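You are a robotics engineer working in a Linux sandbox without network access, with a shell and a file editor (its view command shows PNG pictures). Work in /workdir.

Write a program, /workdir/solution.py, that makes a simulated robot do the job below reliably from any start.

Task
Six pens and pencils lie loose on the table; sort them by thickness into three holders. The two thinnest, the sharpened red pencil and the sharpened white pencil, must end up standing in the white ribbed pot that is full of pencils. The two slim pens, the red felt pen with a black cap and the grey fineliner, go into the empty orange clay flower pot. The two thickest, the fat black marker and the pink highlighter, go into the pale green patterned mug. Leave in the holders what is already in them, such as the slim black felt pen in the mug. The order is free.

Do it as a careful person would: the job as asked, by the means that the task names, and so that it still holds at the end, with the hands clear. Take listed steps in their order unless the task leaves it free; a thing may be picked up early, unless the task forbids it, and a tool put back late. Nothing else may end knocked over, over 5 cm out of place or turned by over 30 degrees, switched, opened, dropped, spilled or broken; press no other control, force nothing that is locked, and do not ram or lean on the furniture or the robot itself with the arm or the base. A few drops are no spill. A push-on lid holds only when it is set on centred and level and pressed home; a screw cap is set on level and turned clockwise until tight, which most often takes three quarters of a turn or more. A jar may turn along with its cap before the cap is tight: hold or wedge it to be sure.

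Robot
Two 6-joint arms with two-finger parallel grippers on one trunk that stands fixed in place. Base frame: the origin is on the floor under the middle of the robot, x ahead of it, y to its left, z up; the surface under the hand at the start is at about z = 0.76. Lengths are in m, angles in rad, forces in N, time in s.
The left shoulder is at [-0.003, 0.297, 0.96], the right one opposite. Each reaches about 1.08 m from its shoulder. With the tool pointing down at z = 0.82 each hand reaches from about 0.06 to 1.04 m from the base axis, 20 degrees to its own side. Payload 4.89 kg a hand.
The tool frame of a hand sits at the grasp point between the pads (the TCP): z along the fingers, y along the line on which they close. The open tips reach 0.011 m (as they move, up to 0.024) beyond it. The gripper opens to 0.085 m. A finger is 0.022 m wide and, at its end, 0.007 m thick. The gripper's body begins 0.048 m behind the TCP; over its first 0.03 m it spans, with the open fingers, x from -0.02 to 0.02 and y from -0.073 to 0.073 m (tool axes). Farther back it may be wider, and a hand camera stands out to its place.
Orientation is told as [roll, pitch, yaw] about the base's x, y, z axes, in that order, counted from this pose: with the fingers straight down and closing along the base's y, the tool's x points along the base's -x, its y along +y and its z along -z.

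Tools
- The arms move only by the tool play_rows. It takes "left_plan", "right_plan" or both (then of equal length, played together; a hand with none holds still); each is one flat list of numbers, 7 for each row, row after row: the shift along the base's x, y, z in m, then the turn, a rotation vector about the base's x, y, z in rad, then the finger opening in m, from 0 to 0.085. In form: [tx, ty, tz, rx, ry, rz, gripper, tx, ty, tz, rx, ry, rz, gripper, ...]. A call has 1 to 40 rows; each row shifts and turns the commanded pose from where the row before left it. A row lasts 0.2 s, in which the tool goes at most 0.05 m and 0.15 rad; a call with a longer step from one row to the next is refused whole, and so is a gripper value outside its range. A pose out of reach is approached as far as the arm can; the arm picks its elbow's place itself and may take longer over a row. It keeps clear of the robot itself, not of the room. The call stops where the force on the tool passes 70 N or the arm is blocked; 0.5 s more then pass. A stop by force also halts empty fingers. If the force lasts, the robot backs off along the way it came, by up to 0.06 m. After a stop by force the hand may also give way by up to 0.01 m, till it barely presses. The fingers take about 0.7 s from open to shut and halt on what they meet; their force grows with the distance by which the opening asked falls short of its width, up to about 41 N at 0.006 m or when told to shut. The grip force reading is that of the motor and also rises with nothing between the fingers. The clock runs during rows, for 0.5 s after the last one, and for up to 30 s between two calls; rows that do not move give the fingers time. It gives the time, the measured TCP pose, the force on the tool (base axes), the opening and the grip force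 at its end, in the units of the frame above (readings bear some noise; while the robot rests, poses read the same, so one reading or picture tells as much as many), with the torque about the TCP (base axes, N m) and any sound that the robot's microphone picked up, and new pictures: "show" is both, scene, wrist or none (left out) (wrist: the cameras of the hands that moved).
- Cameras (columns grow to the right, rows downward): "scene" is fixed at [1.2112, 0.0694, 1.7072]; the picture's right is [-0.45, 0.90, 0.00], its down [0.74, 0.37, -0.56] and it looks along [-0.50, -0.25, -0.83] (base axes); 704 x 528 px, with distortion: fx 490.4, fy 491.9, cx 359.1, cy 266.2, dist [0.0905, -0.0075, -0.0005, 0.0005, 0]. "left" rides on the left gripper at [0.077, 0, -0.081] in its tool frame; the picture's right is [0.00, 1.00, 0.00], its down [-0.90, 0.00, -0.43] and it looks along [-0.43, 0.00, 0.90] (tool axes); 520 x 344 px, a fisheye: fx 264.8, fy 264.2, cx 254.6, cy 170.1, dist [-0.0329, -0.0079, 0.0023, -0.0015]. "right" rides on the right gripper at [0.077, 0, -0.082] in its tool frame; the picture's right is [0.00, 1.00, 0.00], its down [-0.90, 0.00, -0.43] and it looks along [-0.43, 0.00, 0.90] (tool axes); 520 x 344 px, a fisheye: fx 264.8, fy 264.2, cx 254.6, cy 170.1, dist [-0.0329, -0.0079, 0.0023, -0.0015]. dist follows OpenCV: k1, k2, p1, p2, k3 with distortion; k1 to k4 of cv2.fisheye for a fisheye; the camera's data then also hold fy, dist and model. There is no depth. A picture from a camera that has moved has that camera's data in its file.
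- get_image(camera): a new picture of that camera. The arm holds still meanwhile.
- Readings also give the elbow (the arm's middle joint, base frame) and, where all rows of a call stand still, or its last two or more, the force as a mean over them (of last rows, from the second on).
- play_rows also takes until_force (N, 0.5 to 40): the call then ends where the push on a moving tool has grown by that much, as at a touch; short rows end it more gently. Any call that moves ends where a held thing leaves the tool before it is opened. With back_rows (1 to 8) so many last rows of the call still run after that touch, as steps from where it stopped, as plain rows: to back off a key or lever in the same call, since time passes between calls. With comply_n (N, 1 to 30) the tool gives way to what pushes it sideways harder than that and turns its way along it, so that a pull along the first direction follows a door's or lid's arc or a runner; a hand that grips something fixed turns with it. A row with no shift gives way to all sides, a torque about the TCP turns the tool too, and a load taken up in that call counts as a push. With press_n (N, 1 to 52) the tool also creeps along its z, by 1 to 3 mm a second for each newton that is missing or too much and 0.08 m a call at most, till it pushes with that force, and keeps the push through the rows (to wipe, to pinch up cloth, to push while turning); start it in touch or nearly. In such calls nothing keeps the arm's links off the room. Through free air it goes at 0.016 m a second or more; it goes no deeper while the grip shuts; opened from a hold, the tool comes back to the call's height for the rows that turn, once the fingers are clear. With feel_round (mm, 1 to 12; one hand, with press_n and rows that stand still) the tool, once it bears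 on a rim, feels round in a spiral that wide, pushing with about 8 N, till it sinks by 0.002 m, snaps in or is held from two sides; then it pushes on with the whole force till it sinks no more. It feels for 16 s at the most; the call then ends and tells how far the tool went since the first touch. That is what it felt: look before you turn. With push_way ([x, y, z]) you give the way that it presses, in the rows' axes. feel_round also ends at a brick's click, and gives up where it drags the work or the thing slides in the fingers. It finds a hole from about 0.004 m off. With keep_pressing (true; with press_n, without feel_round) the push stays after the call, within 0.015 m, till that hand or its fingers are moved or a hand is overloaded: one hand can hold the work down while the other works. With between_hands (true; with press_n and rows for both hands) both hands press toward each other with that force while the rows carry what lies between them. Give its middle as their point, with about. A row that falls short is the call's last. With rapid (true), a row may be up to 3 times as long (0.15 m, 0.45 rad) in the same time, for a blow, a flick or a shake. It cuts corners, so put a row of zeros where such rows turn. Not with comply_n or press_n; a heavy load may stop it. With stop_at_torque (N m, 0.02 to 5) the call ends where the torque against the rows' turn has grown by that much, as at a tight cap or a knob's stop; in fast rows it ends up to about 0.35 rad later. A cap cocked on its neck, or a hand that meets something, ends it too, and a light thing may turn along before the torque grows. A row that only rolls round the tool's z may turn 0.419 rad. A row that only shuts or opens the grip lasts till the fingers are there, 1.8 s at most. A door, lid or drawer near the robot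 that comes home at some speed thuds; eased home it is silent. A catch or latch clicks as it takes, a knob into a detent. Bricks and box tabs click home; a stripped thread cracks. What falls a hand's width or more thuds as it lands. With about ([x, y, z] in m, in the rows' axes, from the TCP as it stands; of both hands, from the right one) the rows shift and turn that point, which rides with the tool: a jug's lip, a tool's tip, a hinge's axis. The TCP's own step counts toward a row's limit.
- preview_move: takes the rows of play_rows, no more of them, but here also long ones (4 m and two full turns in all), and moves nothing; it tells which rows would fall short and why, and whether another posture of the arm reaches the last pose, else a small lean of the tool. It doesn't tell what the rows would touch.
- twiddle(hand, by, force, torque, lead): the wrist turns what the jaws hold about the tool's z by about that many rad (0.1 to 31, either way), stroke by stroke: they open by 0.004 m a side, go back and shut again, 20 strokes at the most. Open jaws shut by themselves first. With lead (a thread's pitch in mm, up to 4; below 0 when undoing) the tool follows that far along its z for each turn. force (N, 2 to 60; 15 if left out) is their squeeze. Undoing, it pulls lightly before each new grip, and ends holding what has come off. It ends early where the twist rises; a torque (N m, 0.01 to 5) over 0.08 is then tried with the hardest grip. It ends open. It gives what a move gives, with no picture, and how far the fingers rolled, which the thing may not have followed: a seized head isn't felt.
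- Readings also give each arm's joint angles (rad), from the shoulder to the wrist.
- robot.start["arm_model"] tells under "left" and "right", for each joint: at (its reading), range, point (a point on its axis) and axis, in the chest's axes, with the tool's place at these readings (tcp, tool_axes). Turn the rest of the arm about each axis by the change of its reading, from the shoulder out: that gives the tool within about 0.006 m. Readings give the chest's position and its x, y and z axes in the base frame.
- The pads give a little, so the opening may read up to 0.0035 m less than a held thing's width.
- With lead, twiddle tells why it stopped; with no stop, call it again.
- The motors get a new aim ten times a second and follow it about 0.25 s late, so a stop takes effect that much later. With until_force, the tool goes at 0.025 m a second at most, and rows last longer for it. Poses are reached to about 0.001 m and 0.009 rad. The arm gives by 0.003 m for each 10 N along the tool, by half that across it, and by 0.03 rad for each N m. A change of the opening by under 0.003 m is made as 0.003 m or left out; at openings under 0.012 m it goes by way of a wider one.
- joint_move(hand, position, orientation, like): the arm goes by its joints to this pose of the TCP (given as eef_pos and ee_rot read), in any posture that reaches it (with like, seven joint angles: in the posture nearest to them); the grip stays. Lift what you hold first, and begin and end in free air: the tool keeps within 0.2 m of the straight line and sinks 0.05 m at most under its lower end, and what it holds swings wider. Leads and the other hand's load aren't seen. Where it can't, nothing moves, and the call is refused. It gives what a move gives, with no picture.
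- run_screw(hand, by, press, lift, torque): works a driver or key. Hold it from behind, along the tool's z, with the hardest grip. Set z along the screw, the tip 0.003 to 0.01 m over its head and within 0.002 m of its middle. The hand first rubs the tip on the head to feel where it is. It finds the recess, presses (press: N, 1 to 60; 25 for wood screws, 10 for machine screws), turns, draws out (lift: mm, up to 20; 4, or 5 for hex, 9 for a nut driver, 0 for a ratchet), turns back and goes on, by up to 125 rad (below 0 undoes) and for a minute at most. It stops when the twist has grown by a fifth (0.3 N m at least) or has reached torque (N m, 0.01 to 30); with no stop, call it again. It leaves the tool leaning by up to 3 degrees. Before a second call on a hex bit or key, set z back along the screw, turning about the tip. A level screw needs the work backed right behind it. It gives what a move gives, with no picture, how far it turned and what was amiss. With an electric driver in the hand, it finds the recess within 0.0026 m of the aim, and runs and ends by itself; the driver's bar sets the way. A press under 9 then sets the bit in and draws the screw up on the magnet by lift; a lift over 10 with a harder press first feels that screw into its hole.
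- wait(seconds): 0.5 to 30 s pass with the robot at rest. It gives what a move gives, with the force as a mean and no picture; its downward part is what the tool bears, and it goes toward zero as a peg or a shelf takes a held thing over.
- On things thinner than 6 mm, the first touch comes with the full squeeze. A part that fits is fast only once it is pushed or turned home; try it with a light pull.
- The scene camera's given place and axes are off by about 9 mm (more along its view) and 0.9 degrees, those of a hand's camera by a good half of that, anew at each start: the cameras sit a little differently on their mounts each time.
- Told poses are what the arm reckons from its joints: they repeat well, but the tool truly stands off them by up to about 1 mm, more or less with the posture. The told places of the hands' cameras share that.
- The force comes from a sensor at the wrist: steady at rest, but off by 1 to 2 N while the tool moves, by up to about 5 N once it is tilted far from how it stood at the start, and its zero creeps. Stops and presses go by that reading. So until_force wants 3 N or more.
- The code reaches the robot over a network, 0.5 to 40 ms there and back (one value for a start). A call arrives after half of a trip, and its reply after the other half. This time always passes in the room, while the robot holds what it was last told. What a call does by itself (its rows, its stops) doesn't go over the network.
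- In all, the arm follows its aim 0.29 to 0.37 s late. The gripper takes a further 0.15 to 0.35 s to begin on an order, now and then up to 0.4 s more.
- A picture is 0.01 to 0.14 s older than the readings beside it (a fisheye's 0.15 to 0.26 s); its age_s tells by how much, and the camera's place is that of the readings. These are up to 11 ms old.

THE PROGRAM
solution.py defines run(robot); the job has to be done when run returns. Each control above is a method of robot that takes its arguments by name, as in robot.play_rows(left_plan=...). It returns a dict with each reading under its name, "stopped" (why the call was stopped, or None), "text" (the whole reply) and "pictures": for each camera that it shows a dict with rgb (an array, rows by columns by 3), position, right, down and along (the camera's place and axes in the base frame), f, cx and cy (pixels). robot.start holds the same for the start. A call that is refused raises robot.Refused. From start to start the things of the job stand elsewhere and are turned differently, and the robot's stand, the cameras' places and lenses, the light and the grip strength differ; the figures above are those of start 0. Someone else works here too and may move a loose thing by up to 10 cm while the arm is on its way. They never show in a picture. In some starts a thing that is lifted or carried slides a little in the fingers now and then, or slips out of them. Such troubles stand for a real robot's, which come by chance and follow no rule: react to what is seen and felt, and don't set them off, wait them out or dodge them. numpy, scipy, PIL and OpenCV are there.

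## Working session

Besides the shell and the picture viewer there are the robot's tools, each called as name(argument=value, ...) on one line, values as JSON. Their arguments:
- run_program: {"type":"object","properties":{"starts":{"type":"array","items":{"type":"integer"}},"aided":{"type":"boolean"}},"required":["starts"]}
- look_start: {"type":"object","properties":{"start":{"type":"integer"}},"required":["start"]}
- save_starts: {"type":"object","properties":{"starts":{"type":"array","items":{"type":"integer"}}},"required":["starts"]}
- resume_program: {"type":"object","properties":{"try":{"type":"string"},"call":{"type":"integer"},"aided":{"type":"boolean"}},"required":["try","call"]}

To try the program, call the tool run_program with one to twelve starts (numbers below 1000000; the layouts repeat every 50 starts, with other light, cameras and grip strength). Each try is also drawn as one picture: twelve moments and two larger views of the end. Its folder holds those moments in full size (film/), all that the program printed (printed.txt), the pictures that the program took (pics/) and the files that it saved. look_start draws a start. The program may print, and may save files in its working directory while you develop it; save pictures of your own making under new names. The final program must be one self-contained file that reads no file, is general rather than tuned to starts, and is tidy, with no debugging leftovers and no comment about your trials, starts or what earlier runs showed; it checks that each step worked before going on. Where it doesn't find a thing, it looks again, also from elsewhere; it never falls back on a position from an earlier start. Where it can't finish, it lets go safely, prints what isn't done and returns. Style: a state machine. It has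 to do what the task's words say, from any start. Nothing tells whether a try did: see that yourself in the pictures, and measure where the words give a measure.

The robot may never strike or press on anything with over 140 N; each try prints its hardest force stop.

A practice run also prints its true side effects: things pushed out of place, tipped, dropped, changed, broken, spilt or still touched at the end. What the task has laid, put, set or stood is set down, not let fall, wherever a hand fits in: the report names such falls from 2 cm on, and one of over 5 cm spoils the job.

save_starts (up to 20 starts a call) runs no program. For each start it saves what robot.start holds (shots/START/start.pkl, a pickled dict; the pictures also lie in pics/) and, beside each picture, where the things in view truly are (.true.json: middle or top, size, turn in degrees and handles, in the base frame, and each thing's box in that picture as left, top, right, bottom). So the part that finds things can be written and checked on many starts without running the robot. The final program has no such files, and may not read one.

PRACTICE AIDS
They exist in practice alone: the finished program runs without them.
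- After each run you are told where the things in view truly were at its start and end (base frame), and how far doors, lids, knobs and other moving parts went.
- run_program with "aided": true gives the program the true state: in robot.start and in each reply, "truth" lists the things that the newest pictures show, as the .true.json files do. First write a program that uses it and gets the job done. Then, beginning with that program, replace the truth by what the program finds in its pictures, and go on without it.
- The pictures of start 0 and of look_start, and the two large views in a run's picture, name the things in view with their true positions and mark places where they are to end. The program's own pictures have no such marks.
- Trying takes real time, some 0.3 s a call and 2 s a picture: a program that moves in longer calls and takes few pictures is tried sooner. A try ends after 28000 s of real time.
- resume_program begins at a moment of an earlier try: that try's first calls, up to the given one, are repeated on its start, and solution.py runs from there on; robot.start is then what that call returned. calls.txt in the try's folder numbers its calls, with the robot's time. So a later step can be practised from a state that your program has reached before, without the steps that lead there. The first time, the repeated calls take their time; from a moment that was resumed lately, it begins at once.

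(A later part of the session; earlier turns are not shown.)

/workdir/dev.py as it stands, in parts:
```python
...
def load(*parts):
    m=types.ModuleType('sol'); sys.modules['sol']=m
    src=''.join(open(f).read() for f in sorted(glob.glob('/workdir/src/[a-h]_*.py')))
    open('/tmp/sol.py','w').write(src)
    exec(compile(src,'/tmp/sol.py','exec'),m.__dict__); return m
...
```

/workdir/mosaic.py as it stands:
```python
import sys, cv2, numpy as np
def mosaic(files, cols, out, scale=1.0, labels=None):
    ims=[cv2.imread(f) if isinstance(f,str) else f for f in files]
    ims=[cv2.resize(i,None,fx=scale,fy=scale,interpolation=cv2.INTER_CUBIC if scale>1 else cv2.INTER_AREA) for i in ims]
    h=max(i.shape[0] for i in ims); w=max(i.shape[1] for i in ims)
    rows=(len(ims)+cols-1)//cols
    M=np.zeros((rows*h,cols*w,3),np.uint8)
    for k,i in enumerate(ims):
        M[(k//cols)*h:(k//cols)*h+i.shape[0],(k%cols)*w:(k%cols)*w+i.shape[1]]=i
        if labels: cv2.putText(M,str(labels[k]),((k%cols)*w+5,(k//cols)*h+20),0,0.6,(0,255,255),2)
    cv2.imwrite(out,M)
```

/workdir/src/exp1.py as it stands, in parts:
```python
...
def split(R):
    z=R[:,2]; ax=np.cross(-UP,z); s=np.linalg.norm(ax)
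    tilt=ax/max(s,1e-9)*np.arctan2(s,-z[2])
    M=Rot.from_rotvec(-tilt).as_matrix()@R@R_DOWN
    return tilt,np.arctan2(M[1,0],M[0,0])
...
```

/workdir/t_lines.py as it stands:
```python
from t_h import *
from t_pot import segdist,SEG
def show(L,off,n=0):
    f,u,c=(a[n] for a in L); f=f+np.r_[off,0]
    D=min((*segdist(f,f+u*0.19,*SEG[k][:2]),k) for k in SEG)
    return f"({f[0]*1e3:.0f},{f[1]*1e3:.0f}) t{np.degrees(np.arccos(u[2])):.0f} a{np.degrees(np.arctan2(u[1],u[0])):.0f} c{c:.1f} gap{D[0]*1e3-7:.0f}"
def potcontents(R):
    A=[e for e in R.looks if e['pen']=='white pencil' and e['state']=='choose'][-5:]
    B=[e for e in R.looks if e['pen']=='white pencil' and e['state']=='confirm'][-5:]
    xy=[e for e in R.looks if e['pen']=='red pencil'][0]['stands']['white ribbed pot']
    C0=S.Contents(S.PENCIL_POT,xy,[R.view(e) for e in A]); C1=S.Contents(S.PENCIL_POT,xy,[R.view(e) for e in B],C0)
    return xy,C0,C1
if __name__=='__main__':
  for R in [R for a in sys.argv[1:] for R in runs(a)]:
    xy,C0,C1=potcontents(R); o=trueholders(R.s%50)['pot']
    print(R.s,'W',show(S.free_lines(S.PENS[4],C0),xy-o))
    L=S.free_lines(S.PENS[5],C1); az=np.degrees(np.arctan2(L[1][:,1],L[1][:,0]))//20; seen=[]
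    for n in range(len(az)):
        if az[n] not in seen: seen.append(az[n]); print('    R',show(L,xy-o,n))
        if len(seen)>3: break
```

run_program(starts=[40,45], aided=true)

```text
start 40: the program ran to its end; ended at 378 s after 223 calls; force stops 0; side effects: none; picture: runs/026_start40/film.png
truly, at the start (base frame, m): pencil with a red lead middle [0.7, 0.345, 0.764], turned 68.0 degrees; pencil pot top [0.849, 0.238, 0.767], turned -90.0 degrees; round wooden stand middle [0.885, -0.003, 0.787], turned -90.0 degrees; pencil with a white lead middle [0.3, 0.156, 0.763], turned -86.0 degrees; marker middle [0.414, -0.25, 0.767], turned -90.0 degrees; mug with a seedling pattern middle [0.761, -0.229, 0.809], turned -64.0 degrees; highlighter middle [0.394, -0.38, 0.768], turned -90.0 degrees; felt pen middle [0.405, 0.0, 0.765], turned -90.0 degrees; new clay pot middle [0.773, -0.495, 0.81], turned 148.0 degrees; fineliner middle [0.335, -0.12, 0.764], turned -90.0 degrees; felt pen cap middle [0.748, -0.177, 0.861], turned 172.0 degrees; mount board card middle [0.515, -0.36, 0.761], turned -87.0 degrees; felt pen middle [0.741, -0.192, 0.817], turned 172.0 degrees; front left viola flower middle [0.829, 0.001, 0.978], turned -90.0 degrees; ink pad lid middle [0.505, -0.483, 0.762], turned to 180.0 degrees (shut 0.0, open 180.0); lowest front viola flower middle [0.818, -0.019, 0.958], turned -90.0 degrees
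truly, at the end (base frame, m): pencil with a red lead middle [0.855, 0.286, 0.847], turned 81.0 degrees; pencil pot top [0.849, 0.238, 0.767], turned -90.0 degrees; round wooden stand middle [0.885, -0.003, 0.787], turned -90.0 degrees; pencil with a white lead middle [0.862, 0.279, 0.83], turned 86.0 degrees; marker middle [0.766, -0.208, 0.833], turned 67.0 degrees; mug with a seedling pattern middle [0.761, -0.229, 0.809], turned -64.0 degrees; highlighter middle [0.764, -0.192, 0.827], turned -29.0 degrees; felt pen middle [0.79, -0.522, 0.831], turned -151.0 degrees; new clay pot middle [0.773, -0.495, 0.81], turned 148.0 degrees; fineliner middle [0.745, -0.501, 0.828], turned 104.0 degrees; rubber mallet middle [0.32, -0.591, 0.779], turned -90.0 degrees; claw hammer middle [0.351, 0.725, 0.773], turned -90.0 degrees; rubber stamp middle [0.5, -0.65, 0.799], turned -90.0 degrees; ink pad middle [0.505, -0.557, 0.766], turned 0.0 degrees; ink pad lid middle [0.505, -0.483, 0.762], turned to 180.0 degrees (shut 0.0, open 180.0); twig plant label middle [0.612, 0.547, 0.766], turned -158.0 degrees
truly, parts that move: ink pad lid turns from 0 (shut) to 180 (open) degrees: 180 at the start, 180 to 180 on the way, 180 at the end; front left nail slides from 0 (shut) to 20 (open) mm: 0 at the start, 0 to 0 on the way, 0 at the end; front right nail slides from 0 (shut) to 20 (open) mm: 0 at the start, 0 to 0 on the way, 0 at the end
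states 65 tries [1, 1, 1, 1, 1, 1]

start 45: the program ran to its end; ended at 396 s after 222 calls; force stops 0; side effects: none; picture: runs/026_start45/film.png
truly, at the start (base frame, m): pencil with a red lead middle [0.421, 0.267, 0.764], turned -58.0 degrees; pencil pot top [0.849, 0.388, 0.767], turned -90.0 degrees; round wooden stand middle [0.885, 0.147, 0.787], turned -90.0 degrees; pencil with a white lead middle [0.682, 0.403, 0.763], turned 102.0 degrees; marker middle [0.414, -0.1, 0.767], turned -90.0 degrees; mug with a seedling pattern middle [0.74, -0.072, 0.809], turned -108.0 degrees; highlighter middle [0.394, -0.23, 0.768], turned -90.0 degrees; felt pen middle [0.405, 0.15, 0.765], turned -90.0 degrees; new clay pot middle [0.785, -0.317, 0.81], turned -75.0 degrees; fineliner middle [0.335, 0.03, 0.764], turned -90.0 degrees; front left viola flower middle [0.829, 0.152, 0.978], turned -90.0 degrees; lowest front viola flower middle [0.818, 0.131, 0.958], turned -90.0 degrees; high middle viola flower middle [0.862, 0.13, 1.011], turned -90.0 degrees; right-hand viola flower middle [0.849, 0.092, 0.99], turned -90.0 degrees; low left viola flower middle [0.903, 0.215, 0.951], turned -90.0 degrees; pencil with a black lead middle [0.812, 0.368, 0.834], turned 9.0 degrees
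truly, at the end (base frame, m): pencil with a red lead middle [0.862, 0.426, 0.834], turned 38.0 degrees; pencil pot top [0.849, 0.388, 0.767], turned -90.0 degrees; round wooden stand middle [0.885, 0.147, 0.787], turned -90.0 degrees; pencil with a white lead middle [0.873, 0.424, 0.831], turned 38.0 degrees; marker middle [0.737, -0.066, 0.844], turned -30.0 degrees; mug with a seedling pattern middle [0.74, -0.072, 0.809], turned -108.0 degrees; highlighter middle [0.741, -0.043, 0.808], turned -7.0 degrees; felt pen middle [0.758, -0.332, 0.831], turned 119.0 degrees; new clay pot middle [0.785, -0.317, 0.81], turned -75.0 degrees; fineliner middle [0.758, -0.3, 0.83], turned 60.0 degrees; rubber mallet middle [0.32, -0.441, 0.779], turned -90.0 degrees; rubber stamp middle [0.5, -0.5, 0.799], turned -90.0 degrees; claw hammer middle [0.351, 0.875, 0.773], turned -90.0 degrees; shavings tray middle [0.55, -0.77, 0.79], turned -90.0 degrees; ink pad middle [0.505, -0.407, 0.766], turned 0.0 degrees; sharpener crank middle [0.55, -0.849, 0.818], turned to 0.0 degrees (shut 0.0, open 360.0)
truly, parts that move: ink pad lid turns from 0 (shut) to 180 (open) degrees: 180 at the start, 180 to 180 on the way, 180 at the end; front left nail slides from 0 (shut) to 20 (open) mm: 0 at the start, 0 to 0 on the way, 0 at the end; front right nail slides from 0 (shut) to 20 (open) mm: 0 at the start, 0 to 0 on the way, 0 at the end; sharpener crank turns from 0 (shut) to 360 (open) degrees: 0 at the start, 0 to 0 on the way, 0 at the end
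states 65 tries [1, 1, 1, 1, 1, 1]
```

```bash
cd /workdir; cp /tmp/final_clean.py solution.py; grep -n "pencil" runs/026_start45/trace.txt | cut -c1-220; echo; grep -n "pinch\|lower" runs/026_start40/trace.txt | cut -c1-200; python3 - <<'E'
import pickle,numpy as np,glob
for d in sorted(glob.glob('runs/*/dev.pkl')):
    D=pickle.load(open(d,'rb'))
    if not any(c.get('truth') for c in D['calls']): continue
    last={}
    pot=None
    for c in D['calls']:
        for t in c['truth'] or []:
            if t['name']=='pencil pot': pot=np.array(t['top'])
            if t['name'] in('pencil with a red lead','pencil with a white lead'): last[t['name'][14:17]]=t
    if pot is None: continue
    print(d[5:16],{k:(np.round((np.array(t['centre'])-pot)*1e3).tolist(),t.get('tilt'),t.get('yaw'),t.get('foot_top_z')) for k,t in last.items()})
E
```

```text
1:[17|26s] survey None -> choose (12.2s) highlighter:1.01 marker:1.01 fineliner:1.01 pen:0.99 pencil:0.81 pencil:1.01 {'potted plant': [0.888, 0.154], 'clay pot': [0.785, -0.317], 'white ribbed pot': [0.849, 0.388], 'mug
42:[140|248s] choose white pencil -> plan (0.9s) rim 0.58 off 0.7
43:[140|248s] plan white pencil -> approach (2.7s) left a45 end0 skew0.0
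44:[145|258s] approach white pencil -> pinch (0.2s) pencil:0.98 pencil:1.01
45:[150|264s] pinch white pencil -> sight (0.1s) short -1.4
46:[152|269s] sight white pencil -> carry (0.2s) give -0.4 y -0.1 m 0.96 rim 0.52 off 1.1
47:[153|274s] carry white pencil -> aim (1.1s) cost 2.08 up [0.09 0.2  0.97]
48:[155|275s] aim white pencil -> lower (0.1s) give 0.1 y 0.0 m 0.95
49:[157|286s] lower white pencil -> release (0.0s) short -0.5
50:[161|291s] release white pencil -> confirm (0.0s) 
51:[171|306s] confirm white pencil -> choose (1.2s) rim 0.58 off 1.1 pencil:0.32(no [0.86 0.39]) new 0.66
52:[171|306s] choose red pencil -> plan (0.0s) 
53:[171|306s] plan red pencil -> approach (1.4s) left a55 end0 skew0.0
54:[176|318s] approach red pencil -> pinch (0.2s) pencil:1.02 pencil:1.02
55:[181|325s] pinch red pencil -> sight (0.1s) short -1.4
56:[183|328s] sight red pencil -> carry (0.3s) give 0.1 y -3.2 m 0.99 rim 0.49 off 1.6
57:[184|333s] carry red pencil -> aim (1.0s) cost 3.25 up [0.07 0.14 0.99]
58:[186|334s] aim red pencil -> lower (0.1s) give 0.1 y -2.8 m 0.99
59:[188|345s] lower red pencil -> release (0.0s) short 0.4
60:[192|350s] release red pencil -> confirm (0.0s) 
61:[202|364s] confirm red pencil -> choose (1.2s) rim 0.56 off 0.5 new 0.84
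62:[202|364s] choose red pencil -> survey (0.0s) 
63:[221|393s] survey red pencil -> choose (2.0s) marker:0.54(no [ 0.69 -0.71]) fineliner:0.57(no [ 0.75 -0.61]) pen:0.06(no [1.06 0.24]) pencil:0.05(no [0.84 0.63]) pencil:0.06(no [1.01 0.43]) {'potted plant': [0.888, 0.
64:[221|393s] choose red pencil -> finish (0.0s) 
65:[222|396s] finish red pencil -> None (0.0s) 

4:[28|54s] approach pink highlighter -> pinch (0.2s) highlighter:1.02 highlighter:1.02
5:[33|60s] pinch pink highlighter -> sight (0.1s) short -1.8
8:[38|67s] aim pink highlighter -> lower (0.1s) give 0.2 y 0.9 m 1.00 rim 0.63 off 0.5
9:[39|75s] lower pink highlighter -> release (0.0s) short -1.6
14:[53|96s] approach black marker -> pinch (0.3s) marker:1.02 marker:1.02
15:[58|103s] pinch black marker -> sight (0.1s) short -1.9
18:[63|110s] aim black marker -> lower (0.1s) give -0.2 y 0.0 m 0.91 rim 0.69 off 1.1
19:[64|118s] lower black marker -> release (0.0s) short -1.9
24:[84|143s] approach grey fineliner -> pinch (0.3s) fineliner:1.02 fineliner:1.01
25:[89|149s] pinch grey fineliner -> sight (0.1s) short -1.6
28:[94|158s] aim grey fineliner -> lower (0.1s) give -0.2 y 1.7 m 0.98 rim 0.56 off 2.1
29:[96|166s] lower grey fineliner -> release (0.0s) short -0.3
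34:[110|186s] approach red felt pen -> pinch (0.2s) pen:1.02 pen:1.02
35:[115|192s] pinch red felt pen -> sight (0.0s) short -1.7
38:[120|200s] aim red felt pen -> lower (0.1s) give -0.3 y 1.2 m 0.82 rim 0.59 off 1.1
39:[121|208s] lower red felt pen -> release (0.0s) short 0.2
44:[146|248s] approach white pencil -> pinch (0.2s) pencil:1.02 pencil:1.02
45:[151|255s] pinch white pencil -> sight (0.1s) short -0.8
48:[156|264s] aim white pencil -> lower (0.1s) give -0.4 y -0.4 m 0.98
49:[158|274s] lower white pencil -> release (0.0s) short -1.9
54:[177|303s] approach red pencil -> pinch (0.2s) pencil:1.02 pencil:1.02
55:[182|310s] pinch red pencil -> sight (0.1s) short -0.6
58:[187|319s] aim red pencil -> lower (0.1s) give 0.1 y 0.2 m 0.99
59:[189|330s] lower red pencil -> release (0.0s) short -1.9
008_start0/ {'red': ([1.0, 37.0, 63.0], 51, 48.0, [0.765, 0.896]), 'whi': ([16.0, 38.0, 62.0], 104, 64.0, [0.765, 0.892])}
008_start2/ {'red': ([3.0, 47.0, 77.0], 114, 80.0, [0.765, 0.923]), 'whi': ([14.0, 41.0, 63.0], 99, -117.0, [0.766, 0.895])}
008_start26 {'red': ([-3.0, 46.0, 75.0], 115, 84.0, [0.765, 0.92]), 'whi': ([11.0, 41.0, 63.0], 101, -111.0, [0.765, 0.895])}
008_start4/ {'red': ([-4.0, 47.0, 76.0], 118, -92.0, [0.765, 0.922]), 'whi': ([14.0, 41.0, 64.0], 108, 89.0, [0.766, 0.895])}
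009_start1/ {'red': ([8.0, 34.0, 62.0], 45, -143.0, [0.764, 0.893]), 'whi': ([6.0, 25.0, 48.0], 46, -151.0, [0.765, 0.866])}
009_start10 {'red': ([3.0, 47.0, 77.0], 117, -95.0, [0.765, 0.923]), 'whi': ([13.0, 40.0, 62.0], 111, 89.0, [0.766, 0.893])}
009_start11 {'red': ([-7.0, 48.0, 84.0], 103, 76.0, [0.766, 0.937]), 'whi': ([1.0, 22.0, 46.0], 97, -151.0, [0.764, 0.861])}
009_start12 {'red': ([6.0, 36.0, 62.0], 46, -141.0, [0.764, 0.895]), 'whi': ([24.0, 35.0, 62.0], 103, -137.0, [0.765, 0.893])}
009_start3/ {'red': ([7.0, 34.0, 61.0], 57, -142.0, [0.763, 0.894]), 'whi': ([9.0, 23.0, 48.0], 51, -161.0, [0.764, 0.865])}
009_start5/ {'red': ([7.0, 46.0, 76.0], 101, 69.0, [0.765, 0.92]), 'whi': ([18.0, 37.0, 62.0], 107, 65.0, [0.765, 0.893])}
009_start6/ {'red': ([18.0, 30.0, 62.0], 47, -160.0, [0.764, 0.893]), 'whi': ([21.0, 25.0, 54.0], 54, -164.0, [0.765, 0.877])}
009_start7/ {'red': ([8.0, 44.0, 73.0], 104, -118.0, [0.764, 0.916]), 'whi': ([24.0, 29.0, 58.0], 70, 14.0, [0.765, 0.884])}
009_start8/ {'red': ([13.0, 47.0, 81.0], 108, 84.0, [0.765, 0.93]), 'whi': ([4.0, 39.0, 60.0], 104, 82.0, [0.765, 0.889])}
009_start9/ {'red': ([-1.0, 37.0, 63.0], 50, -132.0, [0.764, 0.896]), 'whi': ([14.0, 37.0, 60.0], 105, 58.0, [0.765, 0.889])}
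011_start12 {'red': ([2.0, 37.0, 63.0], 49, -136.0, [0.764, 0.896]), 'whi': ([15.0, 31.0, 55.0], 74, 37.0, [0.765, 0.879])}
011_start22 {'red': ([10.0, 35.0, 63.0], 47, -145.0, [0.764, 0.896]), 'whi': ([24.0, 35.0, 62.0], 89, -141.0, [0.766, 0.893])}
011_start30 {'red': ([-2.0, 49.0, 82.0], 112, -89.0, [0.765, 0.932]), 'whi': ([14.0, 38.0, 61.0], 108, -82.0, [0.765, 0.89])}
011_start42 {'red': ([10.0, 45.0, 75.0], 104, 64.0, [0.765, 0.92]), 'whi': ([15.0, 39.0, 62.0], 108, 66.0, [0.766, 0.893])}
011_start50 {'red': ([-4.0, 47.0, 76.0], 115, -92.0, [0.765, 0.922]), 'whi': ([14.0, 39.0, 62.0], 107, 73.0, [0.765, 0.893])}
011_start62 {'red': ([-2.0, 49.0, 84.0], 105, 81.0, [0.766, 0.937]), 'whi': ([19.0, 36.0, 61.0], 111, -101.0, [0.765, 0.892])}
011_start72 {'red': ([3.0, 47.0, 76.0], 111, 73.0, [0.765, 0.922]), 'whi': ([15.0, 20.0, 50.0], 53, -149.0, [0.764, 0.87])}
011_start98 {'red': ([19.0, 29.0, 62.0], 55, 18.0, [0.764, 0.893]), 'whi': ([15.0, 22.0, 49.0], 49, -165.0, [0.764, 0.868])}
012_start11 {'red': ([11.0, 39.0, 86.0], 103, 102.0, [0.766, 0.939]), 'whi': ([15.0, 41.0, 64.0], 99, 55.0, [0.766, 0.897])}
012_start18 {'red': ([-314.0, 5.0, -3.0], 1, 128.0, [0.76, 0.767]), 'whi': ([11.0, 40.0, 63.0], 110, -95.0, [0.766, 0.894])}
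012_start30 {'red': ([6.0, 40.0, 87.0], 98, 67.0, [0.766, 0.942]), 'whi': ([13.0, 42.0, 64.0], 105, 83.0, [0.766, 0.897])}
012_start62 {'red': ([34.0, 31.0, 74.0], 75, 11.0, [0.765, 0.917]), 'whi': ([17.0, 41.0, 65.0], 103, 75.0, [0.766, 0.897])}
012_start72 {'red': ([9.0, 40.0, 87.0], 92, 42.0, [0.766, 0.941]), 'whi': ([11.0, 42.0, 64.0], 107, 92.0, [0.766, 0.896])}
012_start9/ {'red': ([23.0, 29.0, 63.0], 52, -172.0, [0.764, 0.896]), 'whi': ([12.0, 41.0, 64.0], 107, 84.0, [0.766, 0.896])}
013_start10 {'red': ([17.0, 46.0, 80.0], 90, 48.0, [0.766, 0.928]), 'whi': ([16.0, 32.0, 57.0], 74, 42.0, [0.765, 0.882])}
013_start50 {'red': ([10.0, 48.0, 85.0], 105, 94.0, [0.766, 0.937]), 'whi': ([4.0, 40.0, 61.0], 115, 95.0, [0.766, 0.89])}
013_start60 {'red': ([13.0, 38.0, 66.0], 64, 37.0, [0.764, 0.902]), 'whi': ([24.0, 36.0, 64.0], 98, 43.0, [0.766, 0.896])}
013_start80 {'red': ([5.0, 44.0, 85.0], 102, -101.0, [0.766, 0.938]), 'whi': ([12.0, 41.0, 64.0], 107, -91.0, [0.766, 0.896])}
013_start9/ {'red': ([7.0, 47.0, 77.0], 117, -104.0, [0.765, 0.923]), 'whi': ([13.0, 41.0, 64.0], 108, 83.0, [0.766, 0.895])}
013_start90 {'red': ([10.0, 43.0, 85.0], 99, 59.0, [0.766, 0.939]), 'whi': ([16.0, 41.0, 65.0], 104, 72.0, [0.766, 0.897])}
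014_start10 {'red': ([4.0, 48.0, 78.0], 116, -89.0, [0.765, 0.926]), 'whi': ([-318.0, -50.0, -4.0], 6, -64.0, [0.76, 0.767])}
014_start20 {'red': ([-2.0, 45.0, 74.0], 118, 126.0, [0.765, 0.917]), 'whi': ([14.0, 42.0, 65.0], 103, 73.0, [0.766, 0.897])}
014_start30 {'red': ([10.0, 48.0, 84.0], 106, 79.0, [0.766, 0.935]), 'whi': ([-6.0, 14.0, 55.0], 61, -157.0, [0.765, 0.878])}
014_start40 {'red': ([-3.0, 41.0, 87.0], 100, 85.0, [0.766, 0.941]), 'whi': ([12.0, 42.0, 64.0], 107, 86.0, [0.766, 0.896])}
014_start70 {'red': ([-8.0, 39.0, 87.0], 96, 99.0, [0.767, 0.942]), 'whi': ([11.0, 39.0, 61.0], 113, -95.0, [0.766, 0.891])}
015_start10 {'red': ([5.0, 48.0, 79.0], 117, -93.0, [0.765, 0.926]), 'whi': ([17.0, 40.0, 64.0], 96, 67.0, [0.766, 0.896])}
015_start11 {'red': ([11.0, 42.0, 85.0], 101, 53.0, [0.766, 0.938]), 'whi': ([14.0, 41.0, 64.0], 104, 69.0, [0.766, 0.896])}
015_start12 {'red': ([-29.0, 1.0, 63.0], 47, 172.0, [0.773, 0.888]), 'whi': ([14.0, 41.0, 64.0], 104, 73.0, [0.766, 0.897])}
015_start13 {'red': ([11.0, 48.0, 82.0], 112, 84.0, [0.766, 0.932]), 'whi': ([-26.0, 55.0, -4.0], 32, 17.0, [0.759, 0.768])}
015_start70 {'red': ([4.0, 42.0, 87.0], 100, 86.0, [0.766, 0.941]), 'whi': ([11.0, 40.0, 62.0], 111, 89.0, [0.766, 0.893])}
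020_start34 {'red': ([19.0, 45.0, 79.0], 93, 44.0, [0.766, 0.927]), 'whi': ([18.0, 32.0, 57.0], 64, 39.0, [0.765, 0.884])}
020_start35 {'red': ([-47.0, 9.0, 76.0], 109, 157.0, [0.794, 0.892]), 'whi': ([12.0, 42.0, 64.0], 106, 84.0, [0.766, 0.897])}
020_start36 {'red': ([11.0, 47.0, 81.0], 114, 88.0, [0.766, 0.93]), 'whi': ([1.0, 67.0, 53.0], 64, -103.0, [0.758, 0.882])}
020_start37 {'red': ([2.0, 41.0, 87.0], 99, 86.0, [0.766, 0.942]), 'whi': ([11.0, 42.0, 64.0], 106, 90.0, [0.766, 0.896])}
021_start35 {'red': ([8.0, 42.0, 86.0], 97, 60.0, [0.766, 0.94]), 'whi': ([12.0, 41.0, 64.0], 107, 87.0, [0.766, 0.896])}
021_start37 {'red': ([1.0, 42.0, 86.0], 101, 82.0, [0.766, 0.941]), 'whi': ([14.0, 42.0, 64.0], 105, 83.0, [0.766, 0.897])}
021_start38 {'red': ([1.0, 40.0, 87.0], 97, 94.0, [0.767, 0.942]), 'whi': ([11.0, 39.0, 61.0], 113, -95.0, [0.766, 0.891])}
026_start40 {'red': ([6.0, 48.0, 80.0], 115, 81.0, [0.765, 0.928]), 'whi': ([13.0, 41.0, 63.0], 108, 86.0, [0.766, 0.895])}
026_start45 {'red': ([13.0, 38.0, 67.0], 55, 38.0, [0.765, 0.903]), 'whi': ([24.0, 36.0, 64.0], 96, 38.0, [0.766, 0.895])}
```

```bash
cd /workdir; cat > t_lean.py <<'E'
import pickle,numpy as np,glob,sys
for d in sorted(glob.glob('runs/%s/dev.pkl'%sys.argv[1])):
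    D=pickle.load(open(d,'rb'))
    pot=None;last={}
    for c in D['calls']:
        for t in c['truth'] or []:
            if t['name']=='pencil pot': pot=np.array(t['top'])
            if t['name'] in('pencil with a red lead','pencil with a white lead'): last[t['name'][14:17]]=t
    out=[]
    for key,name,L in(('whi','white pencil',.133),('red','red pencil',.176)):
        ls=[l for l in D['looks'] if l['pen']==name and l['state'] in('aim','lower') and l['berth']]
        if not ls: continue
        l=ls[-1];foot,side,up=l['berth'];c=l['stands']['white ribbed pot']
        f=(foot[:2]-c)*1e3
        s=f"{key} foot r{np.hypot(*f):3.0f} az{np.degrees(np.arctan2(f[1],f[0])):4.0f} up t{np.degrees(np.arccos(up[2])):3.0f} az{np.degrees(np.arctan2(up[1],up[0])):4.0f} side{np.degrees(np.arctan2(side[1],side[0])):5.0f}"
        if key in last and pot is not None:
            t=last[key];m=(np.array(t['centre'])-pot)*1e3
            s+=f" -> ({m[0]:3.0f},{m[1]:3.0f}) lean{np.degrees(np.arccos(min(1,(m[2]+1)/(L*500)))):3.0f}"
        out.append(s)
    print(d[5:17].split('/')[0].ljust(12),' | '.join(out))
E
python3 t_lean.py '0[12][0-9]*' | sed -n '9,200p'
```

```text
Traceback (most recent call last):
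  File "/workdir/t_lean.py", line 15, in <module>
    s=f"{key} foot r{np.hypot(*f):3.0f} az{np.degrees(np.arctan2(f[1],f[0])):4.0f} up t{np.degrees(np.arccos(up[2])):3.0f} az{np.degrees(np.arctan2(up[1],up[0])):4.0f} side{np.degrees(np.arctan2(side[1],side[0])):5.0f}"
                                                                                                                                                                            ^^^^^^^^^^^^^^^^^^^^^^^^^^^^^^^^^^^^^^^^^^^^^^
TypeError: unsupported format string passed to numpy.ndarray.__format__
```

```bash
cd /workdir; python3 t_lean.py '01[2-9]*' 2>&1 | tail -60;  python3 t_lean.py '02*'
```

```text
012_start11  whi foot r 26 az  86 up t 13 az  49 side  106 -> ( 15, 41) lean 12 | red foot r 30 az  62 up t  9 az 106 side   90 -> ( 11, 39) lean  9
012_start18  whi foot r 28 az  67 up t  9 az  85 side   90 -> ( 11, 40) lean 16
012_start303 whi foot r 28 az  67 up t  9 az  85 side   90 -> ( 13, 42) lean 12 | red foot r 29 az  92 up t  5 az  60 side   90 -> (  6, 40) lean  0
012_start627 whi foot r 27 az  73 up t  9 az  64 side  106 -> ( 17, 41) lean  7 | red foot r 29 az  98 up t  9 az  42 side  120 -> ( 34, 31) lean 32
012_start728 whi foot r 28 az  67 up t  9 az  85 side   90 -> ( 11, 42) lean 12 | red foot r 33 az 102 up t  9 az  42 side  106 -> (  9, 40) lean  0
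012_start9   whi foot r 28 az  67 up t  9 az  85 side   90 -> ( 12, 41) lean 12 | red foot r 30 az 104 up t  9 az  42 side  106 -> ( 23, 29) lean 43
013_start100 whi foot r 24 az  78 up t 13 az  65 side  106 -> ( 16, 32) lean 29 | red foot r 23 az 100 up t 13 az  65 side  121 -> ( 17, 46) lean 23
013_start503 whi foot r 23 az  61 up t 13 az  82 side   90 -> (  4, 40) lean 21 | red foot r 35 az  66 up t  5 az  60 side  120 -> ( 10, 48) lean 12
013_start603 whi foot r 24 az  71 up t 13 az  65 side  106 -> ( 24, 36) lean 12 | red foot r 26 az  92 up t  9 az  64 side  106 -> ( 13, 38) lean 40
013_start803 whi foot r 28 az  67 up t  9 az  85 side   90 -> ( 12, 41) lean 12 | red foot r 23 az  92 up t 13 az  82 side  121 -> (  5, 44) lean 12
013_start9   whi foot r 28 az  67 up t  9 az  85 side   90 -> ( 13, 41) lean 12 | red foot r 26 az  92 up t  9 az  85 side   90 -> (  7, 47) lean 28
013_start903 whi foot r 27 az  73 up t  9 az  64 side   91 -> ( 16, 41) lean  7 | red foot r 26 az  92 up t  9 az  64 side  106 -> ( 10, 43) lean 12
014_start103 red foot r 27 az  73 up t  9 az  85 side  105 -> (  4, 48) lean 26
014_start203 whi foot r 30 az  75 up t  9 az  64 side  106 -> ( 14, 42) lean  7
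014_start303 red foot r 29 az  86 up t  9 az  64 side  106 -> ( 10, 48) lean 15
014_start403 whi foot r 28 az  67 up t  9 az  85 side   90 -> ( 12, 42) lean 12 | red foot r 29 az  98 up t  9 az  85 side   90 -> ( -3, 41) lean  0
014_start703 whi foot r 28 az  67 up t  9 az  85 side   90 -> ( 11, 39) lean 21 | red foot r 33 az 102 up t  5 az  90 side   90 -> ( -8, 39) lean  0
015_start103 whi foot r 24 az  71 up t 13 az  65 side  106 -> ( 17, 40) lean 12 | red foot r 29 az  92 up t  9 az  64 side  106 -> (  5, 48) lean 25
015_start110 whi foot r 24 az  71 up t 13 az  65 side  106 -> ( 14, 41) lean 12 | red foot r 29 az  98 up t  9 az  64 side  106 -> ( 11, 42) lean 12
015_start120 whi foot r 24 az  71 up t 13 az  65 side  106 -> ( 14, 41) lean 12
015_start130 red foot r 27 az  73 up t  9 az  85 side   90 -> ( 11, 48) lean 19
015_start703 whi foot r 28 az  67 up t  9 az  85 side   90 -> ( 11, 40) lean 19 | red foot r 29 az  86 up t  9 az  85 side   90 -> (  4, 42) lean  0
016_start140 whi foot r 28 az  67 up t  9 az  85 side   90 | red foot r 26 az  92 up t  9 az  85 side   90
016_start150 whi foot r 28 az  67 up t  9 az  85 side   90 | red foot r 26 az  92 up t  9 az  64 side  106
016_start160 whi foot r 28 az  67 up t  9 az  85 side   90 | red foot r 26 az  92 up t  9 az  64 side  106
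016_start170 whi foot r 24 az  71 up t 13 az  65 side  106 | red foot r 26 az  99 up t  9 az  64 side  106
016_start180 whi foot r 26 az  79 up t  9 az  64 side   91 | red foot r 26 az  86 up t  9 az  85 side   90
017_start190 whi foot r 28 az  67 up t  9 az  85 side   90 | red foot r 26 az  92 up t  9 az  85 side   90
017_start200 whi foot r 26 az  79 up t  9 az  64 side   91 | red foot r 26 az  92 up t  9 az  85 side   90
017_start210 whi foot r 28 az  67 up t  9 az  85 side   90 | red foot r 26 az  99 up t  9 az  64 side   91
017_start220 whi foot r 28 az  67 up t  9 az  85 side   90 | red foot r 26 az  92 up t  9 az  85 side   90
017_start230 whi foot r 28 az  67 up t  9 az  85 side   90 | red foot r 28 az  67 up t  9 az  64 side  121
018_start240 whi foot r 27 az  73 up t  9 az  64 side  106 | red foot r 26 az  92 up t  9 az  85 side  105
018_start250 whi foot r 28 az  67 up t  9 az  64 side  106 | red foot r 23 az  85 up t 13 az  82 side  106
018_start260 whi foot r 28 az  67 up t  9 az  85 side   90 | red foot r 26 az  92 up t  9 az  85 side   90
018_start270 whi foot r 28 az  67 up t  9 az  85 side   90 | red foot r 26 az  92 up t  9 az  85 side   90
018_start280 whi foot r 28 az  67 up t  9 az  85 side   90 | red foot r 26 az  86 up t  9 az  85 side   90
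019_start290 whi foot r 27 az  73 up t  9 az  85 side   90 | red foot r 27 az  59 up t  9 az  85 side  121
019_start300 whi foot r 27 az  73 up t  9 az  64 side  106 | red foot r 23 az  85 up t 13 az  82 side  121
019_start310 whi foot r 24 az  71 up t 13 az  65 side  106 | red foot r 26 az  99 up t  9 az  64 side  106
019_start320 whi foot r 28 az  67 up t  9 az  85 side   90 | red foot r 26 az  92 up t  9 az  85 side   90
019_start330 whi foot r 28 az  67 up t  9 az  85 side   90 | red foot r 26 az  99 up t  9 az  64 side   91
020_start340 whi foot r 24 az  71 up t 13 az  65 side  106 -> ( 18, 32) lean 29 | red foot r 29 az  98 up t  9 az  64 side  106 -> ( 19, 45) lean 25
020_start350 whi foot r 28 az  67 up t  9 az  85 side   90 -> ( 12, 42) lean 12
020_start360 red foot r 31 az  69 up t  5 az  90 side   90 -> ( 11, 47) lean 21
020_start370 whi foot r 28 az  67 up t  9 az  85 side   90 -> ( 11, 42) lean 12 | red foot r 26 az  92 up t  9 az  85 side   90 -> (  2, 41) lean  0
021_start350 whi foot r 28 az  67 up t  9 az  85 side   90 -> ( 12, 41) lean 12 | red foot r 26 az  92 up t  9 az  64 side  106 -> (  8, 42) lean  9
021_start370 whi foot r 28 az  67 up t  9 az  85 side   90 -> ( 14, 42) lean 12 | red foot r 26 az  92 up t  9 az  85 side   90 -> (  1, 42) lean  9
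021_start380 whi foot r 28 az  67 up t  9 az  85 side   90 -> ( 11, 39) lean 21 | red foot r 32 az  92 up t  5 az  90 side   90 -> (  1, 40) lean  0
022_start390 whi foot r 24 az  71 up t 13 az  65 side  106 | red foot r 26 az  86 up t  9 az  64 side  106
022_start400 whi foot r 28 az  67 up t  9 az  85 side   90 | red foot r 26 az  92 up t  9 az  85 side   90
022_start410 whi foot r 28 az  67 up t  9 az  85 side   90 | red foot r 26 az  92 up t  9 az  85 side  105
022_start420 whi foot r 28 az  67 up t  9 az  85 side   90 | red foot r 29 az  92 up t  9 az  85 side   90
022_start430 whi foot r 24 az  71 up t 13 az  65 side  106 | red foot r 23 az  92 up t 13 az  82 side  106
023_start544 whi foot r 28 az  67 up t  9 az  85 side   90 | red foot r 26 az  92 up t  9 az  64 side  106
023_start645 whi foot r 24 az  71 up t 13 az  65 side  106 | red foot r 26 az  92 up t  9 az  64 side  106
023_start746 whi foot r 24 az  71 up t 13 az  65 side  106 | red foot r 26 az  79 up t  9 az  85 side  105
023_start847 whi foot r 27 az  73 up t  9 az  64 side  106 | red foot r 26 az  92 up t  9 az  85 side  105
023_start948 whi foot r 26 az  79 up t  9 az  64 side   91 | red foot r 26 az  92 up t  9 az  85 side   90
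026_start40  whi foot r 28 az  67 up t  9 az  85 side   90 -> ( 13, 41) lean 16 | red foot r 26 az  92 up t  9 az  85 side   90 -> (  6, 48) lean 23
026_start45  whi foot r 24 az  71 up t 13 az  65 side  106 -> ( 24, 36) lean 12 | red foot r 29 az  98 up t  9 az  64 side  106 -> ( 13, 38) lean 39
```

```bash
cd /workdir; cat t_mem.py | head -50; cat dev.py | head -60; grep -n "def standing_lines" -A14 solution.py; grep -n "def best_way" -A36 solution.py; grep -n "def examine" -A40 solution.py; grep -n "    def sight" -A38 solution.py
```

```text
from t_cal4 import *
from t_lines import potcontents
import tracemalloc,resource
R=runs('013_start9')[0]; tracemalloc.start()
def T(name,f):
    tracemalloc.reset_peak(); b=tracemalloc.get_traced_memory()[0]; t=time.process_time(); r=f(); c,p=tracemalloc.get_traced_memory(); print(f"{name}: peak {(p-b)/1e6:.0f} kept {(c-b)/1e6:.0f} MB {time.process_time()-t:.1f}s rss {resource.getrusage(0).ru_maxrss/1e3:.0f}"); return r
V=T('views',lambda:calviews(R,'left')); T('cal',lambda:S.calibrate(V))
L=[e for e in R.looks if e['state']=='survey']; V=[R.view(e) for e in L]; st=R.stands(R.looks[-1])
T('stand',lambda:S.find_stand(S.MUG,V,{}))
M=T('map',lambda:S.TableMap(V,blinds(st))); ly=T('find',lambda:M.find(S.PENS[5],.35))
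xy,C0,C1=T('contents',lambda:potcontents(R)); T('new',lambda:C1.newcomer(S.PENS[4])); lines=T('lines',lambda:S.free_lines(S.PENS[5],C1))
B=S.Body(Fake(9)); P=T('picks',lambda:S.plan_picks(B,'left',S.PENS[5],ly,M,columns(st)))
T('berths',lambda:S.plan_berths(B,'left',P[0][1].grip,xy,C1,lines,columns(st,S.PENCIL_POT)))
import pickle, glob, numpy as np, cv2, time, sys, types
np.set_printoptions(precision=4,suppress=True,linewidth=170)
def load(*parts):
    m=types.ModuleType('sol'); sys.modules['sol']=m
    src=''.join(open(f).read() for f in sorted(glob.glob('/workdir/src/[a-h]_*.py')))
    open('/tmp/sol.py','w').write(src)
    exec(compile(src,'/tmp/sol.py','exec'),m.__dict__); return m
S=load()
LOGS=sorted(glob.glob('/workdir/runs/00[67]_start*/log.pkl'),key=lambda f:int(f.split('start')[1].split('/')[0]))
def getlog(f): return pickle.load(open(f,'rb'))
def num(f): return int(f.split('start')[1].split('/')[0])
from mosaic import mosaic
import os
MOUNTS=pickle.load(open('/workdir/cams.pkl','rb')) if os.path.exists('/workdir/cams.pkl') else {}
LEN={'pencil with a red lead':.176,'pencil with a white lead':.133,'highlighter':.094,'marker':.126,'fineliner':.12,'felt pen':.12}
def truepen(s,name):
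    import json
    for c in ['scene','left','right']:
        for t in json.load(open(f'/workdir/shots/{s}/pics/000_{c}.true.json'))['things']:
            if t['name']==name and t['centre'][2]<0.78:
                if 'pencil' in name: a=S.heading(np.radians(t['yaw'])); c=np.array(t['centre'])
                else: a=S.heading(np.radians(t['yaw']+90)); c=np.array(t['centre'])-a*(LEN[name]-t['size'][2])/2
                return c,a
def trueholders(s):
    from truth import truth
    T=truth(s); t=T['mug with a seedling pattern']; st=np.array(T['round wooden stand']['centre'][:2])
    return {'mug':np.array(t['centre'][:2])-0.018*S.heading(np.radians(t['yaw']))[:2],'clay':np.array(T['new clay pot']['centre'][:2]),'pot':st+[-0.036,0.241],'plant':st}
def views(f,pred):
    return [S.View(e['pic'],e['width'],S.Camera(*MOUNTS[num(f),e['hand']])) for e in getlog(f) if e['hand']!='scene' and pred(e)]
PEN={'pencil with a red lead':5,'pencil with a white lead':4,'highlighter':0,'marker':1,'fineliner':2,'felt pen':3}

def stands(s):
    H=trueholders(s); return {S.MUG:H['mug'],S.CLAY_POT:H['clay'],S.PENCIL_POT:H['pot'],S.PLANT:H['plant']}
def blinds(st): return [(*xy,k.body[0],.76+k.body[1]) for k,xy in st.items()]
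def columns(st,but=None): return [(*xy,r,.76+h) for k,xy in st.items() if k is not but for r,h in k.outline]
class Fake:
    def __init__(self,s): self.start=pickle.load(open(f'/workdir/shots/{s}/start.pkl','rb'))
class Run:
    def __init__(self,d):
        self.d=d; D=pickle.load(open(d+'/dev.pkl','rb')); self.looks,self.calls,self.cams=D['looks'],D['calls'],D['cams']; self.s=int(d.split('start')[1])
        for e,f in zip(self.looks,[f for f in sorted(glob.glob(d+'/pics/*.png'),key=lambda f:int(os.path.basename(f).split('_')[0])) if '/000_' not in f]): e['file']=f
    def view(self,e,load=True):
        p=dict(e['pic']); p['rgb']=cv2.imread(e['file'])[...,::-1].copy()
        return S.View(p,e['width'],S.Camera(*self.cams[e['hand']]),e['load'] if load else ())
    def stands(self,e): return {k:e['stands'][k.name] for k in (S.PLANT,S.MUG,S.CLAY_POT,S.PENCIL_POT) if k.name in e['stands']}
BYNAME={p.name:p for p in S.PENS}
def runs(pat): return [Run(d) for d in sorted(glob.glob('/workdir/runs/'+pat)) if os.path.exists(d+'/dev.pkl')]
def bgr(v): return np.ascontiguousarray(v.picture['rgb'][...,::-1])
RECAL=pickle.load(open('/workdir/recal.pkl','rb')) if os.path.exists('/workdir/recal.pkl') and not os.environ.get('OLDCAL') else {}
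_runs=runs
def runs(pat):
    out=_runs(pat)
    for R in out:
        for h in R.cams: R.cams[h]=RECAL.get((R.d,h),R.cams[h])
    return out
872:def standing_lines(holder, spacing, tilts):
873-    """Feet all over a holder's floor, each with every lean at these tilts (degrees): the feet and the axes."""
874-    across = np.arange(-holder.floor, holder.floor, spacing)
875-    feet = grid(across, across).reshape(-1, 2)
876-    feet = feet[np.linalg.norm(feet, axis=1) < holder.floor]
877-    ups = np.concatenate([leaning(np.linspace(0, 2 * np.pi, 6 + int(1.3 * tilt), endpoint=False), np.radians(tilt))
878-                          for tilt in tilts])
879-    return np.repeat(np.c_[feet, np.full(len(feet), FLOOR_HEIGHT)], len(ups), 0), np.tile(ups, (len(feet), 1))
880-
881-
882-class Contents:
883-    """What stands in a holder, as cells that look filled from all sides. Points count from its foot."""
884-    CELL = 0.0025
885-    SPAN, HEIGHT = 0.11, 0.21
886-
1377:    def best_way(self, hand):
1378-        """The pick and the berth that together suit this hand best, or None."""
1379-        pen = self.pen
1380-        lines, berths, least, best = free_lines(pen, self.contents[pen.holder]), {}, np.inf, None
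1381-        for cost, pick in plan_picks(self.body, hand, pen, self.lying[pen], self.maps[pen], self.columns(),
1382-                                     self.failed_picks):
1383-            if cost + lines[2][0] > least:
1384-                break
1385-            if pick.grip not in berths:
1386-                berths[pick.grip] = self.berths(hand, pick.grip, lines)
1387-            for berth in berths[pick.grip][:1]:
1388-                if cost + berth.cost < least:
1389-                    least, best = cost + berth.cost, (pick, berth)
1390-        return best
1391-
1392-    # ------------------------------------------------------------------------------ states
1393-
1394-    def survey(self):
1395-        """Finds the stands and the loose pens in views of the whole table."""
1396-        views = []
1397-        for hand in sorted(SIDE, key=lambda name: name != (self.hand or "left")):
1398-            self.use(hand)
1399-            views += self.views_of_table()
1400-        found = {holder: self.stands[holder] for holder in self.contents}
1401-        for stand in STANDS:
1402-            if stand not in found:
1403-                xy = find_stand(stand, views, found, misses=self.misses[stand])
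1404-                if xy is not None:
1405-                    found[stand] = xy
1406-        self.stands.update(found)
1407-        table = TableMap(views, self.blinds())
1408-        sought = {pen: table.find(pen, CERTAIN if pen in self.placed else pen.likely, misses=self.misses[pen])
1409-                  for pen in PENS}
1410-        self.lying = {pen: lying for pen, lying in sought.items() if lying}
1411-        self.maps = dict.fromkeys(self.lying, table)
1412-        complete = len(found) == len(STANDS) and all(
1413-            pen in self.lying and not times_missed(self.lying[pen].xy, self.misses[pen]) for pen in self.unsorted())
1332:    def examine(self, holder):
1333-        """Measures where a holder stands and what is in it; gives the views, or None if it is not there."""
1334-        before = self.contents.pop(holder, None)
1335-        for _ in range(3):
1336-            sights = SIGHTS_IF_CROWDED if holder is PENCIL_POT else SIGHTS
1337-            views = [view for view in (self.view_into(holder, sight) for sight in sights) if view]
1338-            xy = find_stand(holder, views[-2:], self.stands, self.stands[holder])
1339-            if xy is None or rim_scores(holder, views[-2:], xy[None])[0] < RIM_SEEN:
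1340-                break
1341-            shift, self.stands[holder] = np.linalg.norm(xy - self.stands[holder]), xy
1342-            if shift < 0.025 and all(rim_scores(holder, [view], xy[None])[0] > 0.7 * RIM_SEEN for view in views):
1343-                self.stands[holder] = fit_rim(holder, views, xy, 0.004)[0]
1344-                self.contents[holder] = Contents(holder, self.stands[holder], views, before)
1345-                return views
1346-        self.misses[holder].append(self.stands[holder])
1347-        return None
1348-
1349-    def still_stands(self, holder, view):
1350-        xy, rim = fit_rim(holder, [view], self.stands[holder], 0.014)
1351-        return rim > RIM_SEEN and np.linalg.norm(xy - self.stands[holder]) < 0.005
1352-
1353-    def find_near(self, views, xy):
1354-        """Looks for the current pen round a point and notes where it lies; tells whether it is there."""
1355-        table = TableMap(views, self.blinds(), xy - 0.22, xy + 0.22)
1356-        lying = table.find(self.pen, CERTAIN, self.lying.pop(self.pen, None))
1357-        if lying:
1358-            self.lying[self.pen], self.maps[self.pen] = lying, table
1359-        return lying is not None
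1360-
1361-    def follow_grip(self, view):
1362-        """Measures how the pen now sits in the fingers; tells whether it could be made out there."""
1363-        if not self.holds_pen():
1364-            raise Blocked(f"the {self.pen.name} left the fingers")
1365-        grip, match = self.likeness.refit(view)
1366-        if match > 0.4:
1367-            self.note_grip(grip)
1368-        return match > 0.4
1369-
1370-    # ------------------------------------------------------------------------------ planning
1371-
1372-    def berths(self, hand, grip, lines):
1487:    def sight(self):
1488-        """Checks from above that the holder still stands where it was examined."""
1489-        holder = self.pen.holder
1490-        view = self.view_into(holder)
1491-        if view is None:
1492-            raise Blocked(f"no way to look into the {holder.name}")
1493-        if not self.follow_grip(view):
1494-            return self.put_back
1495-        if not self.still_stands(holder, view):
1496-            del self.contents[holder]
1497-            if self.examine(holder) is None:
1498-                return self.put_back
1499-        return self.carry
1500-
1501-    def carry(self):
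1502-        """Stands the pen upright over the best berth that can be reached."""
1503-        berths = self.berths(self.hand, self.grip, free_lines(self.pen, self.contents[self.pen.holder]))
1504-        number = self.go_to_first(berth.entry(self.grip) for berth in berths)
1505-        if number is None:
1506-            return self.put_back
1507-        self.berth = berths[number]
1508-        return self.aim
1509-
1510-    def aim(self):
1511-        """Puts the pen, as it really sits in the fingers, on the berth's line."""
1512-        holder, tip, view = self.pen.holder, self.grip.tip, self.look()
1513-        if not self.follow_grip(view):
1514-            return self.put_back
1515-        if holder is not PENCIL_POT and self.pen not in self.sighted_twice and not self.still_stands(holder, view):
1516-            self.sighted_twice.add(self.pen)
1517-            return self.sight
1518-        if np.linalg.norm(self.grip.tip - tip) > 0.012:
1519-            return self.carry
1520-        self.body.move(self.hand, [self.berth.entry(self.grip)])
1521-        return self.lower
1522-
1523-    def lower(self):
1524-        """Lets the pen down until it touches the holder's floor."""
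1525-        holder, berth = self.pen.holder, self.berth
```

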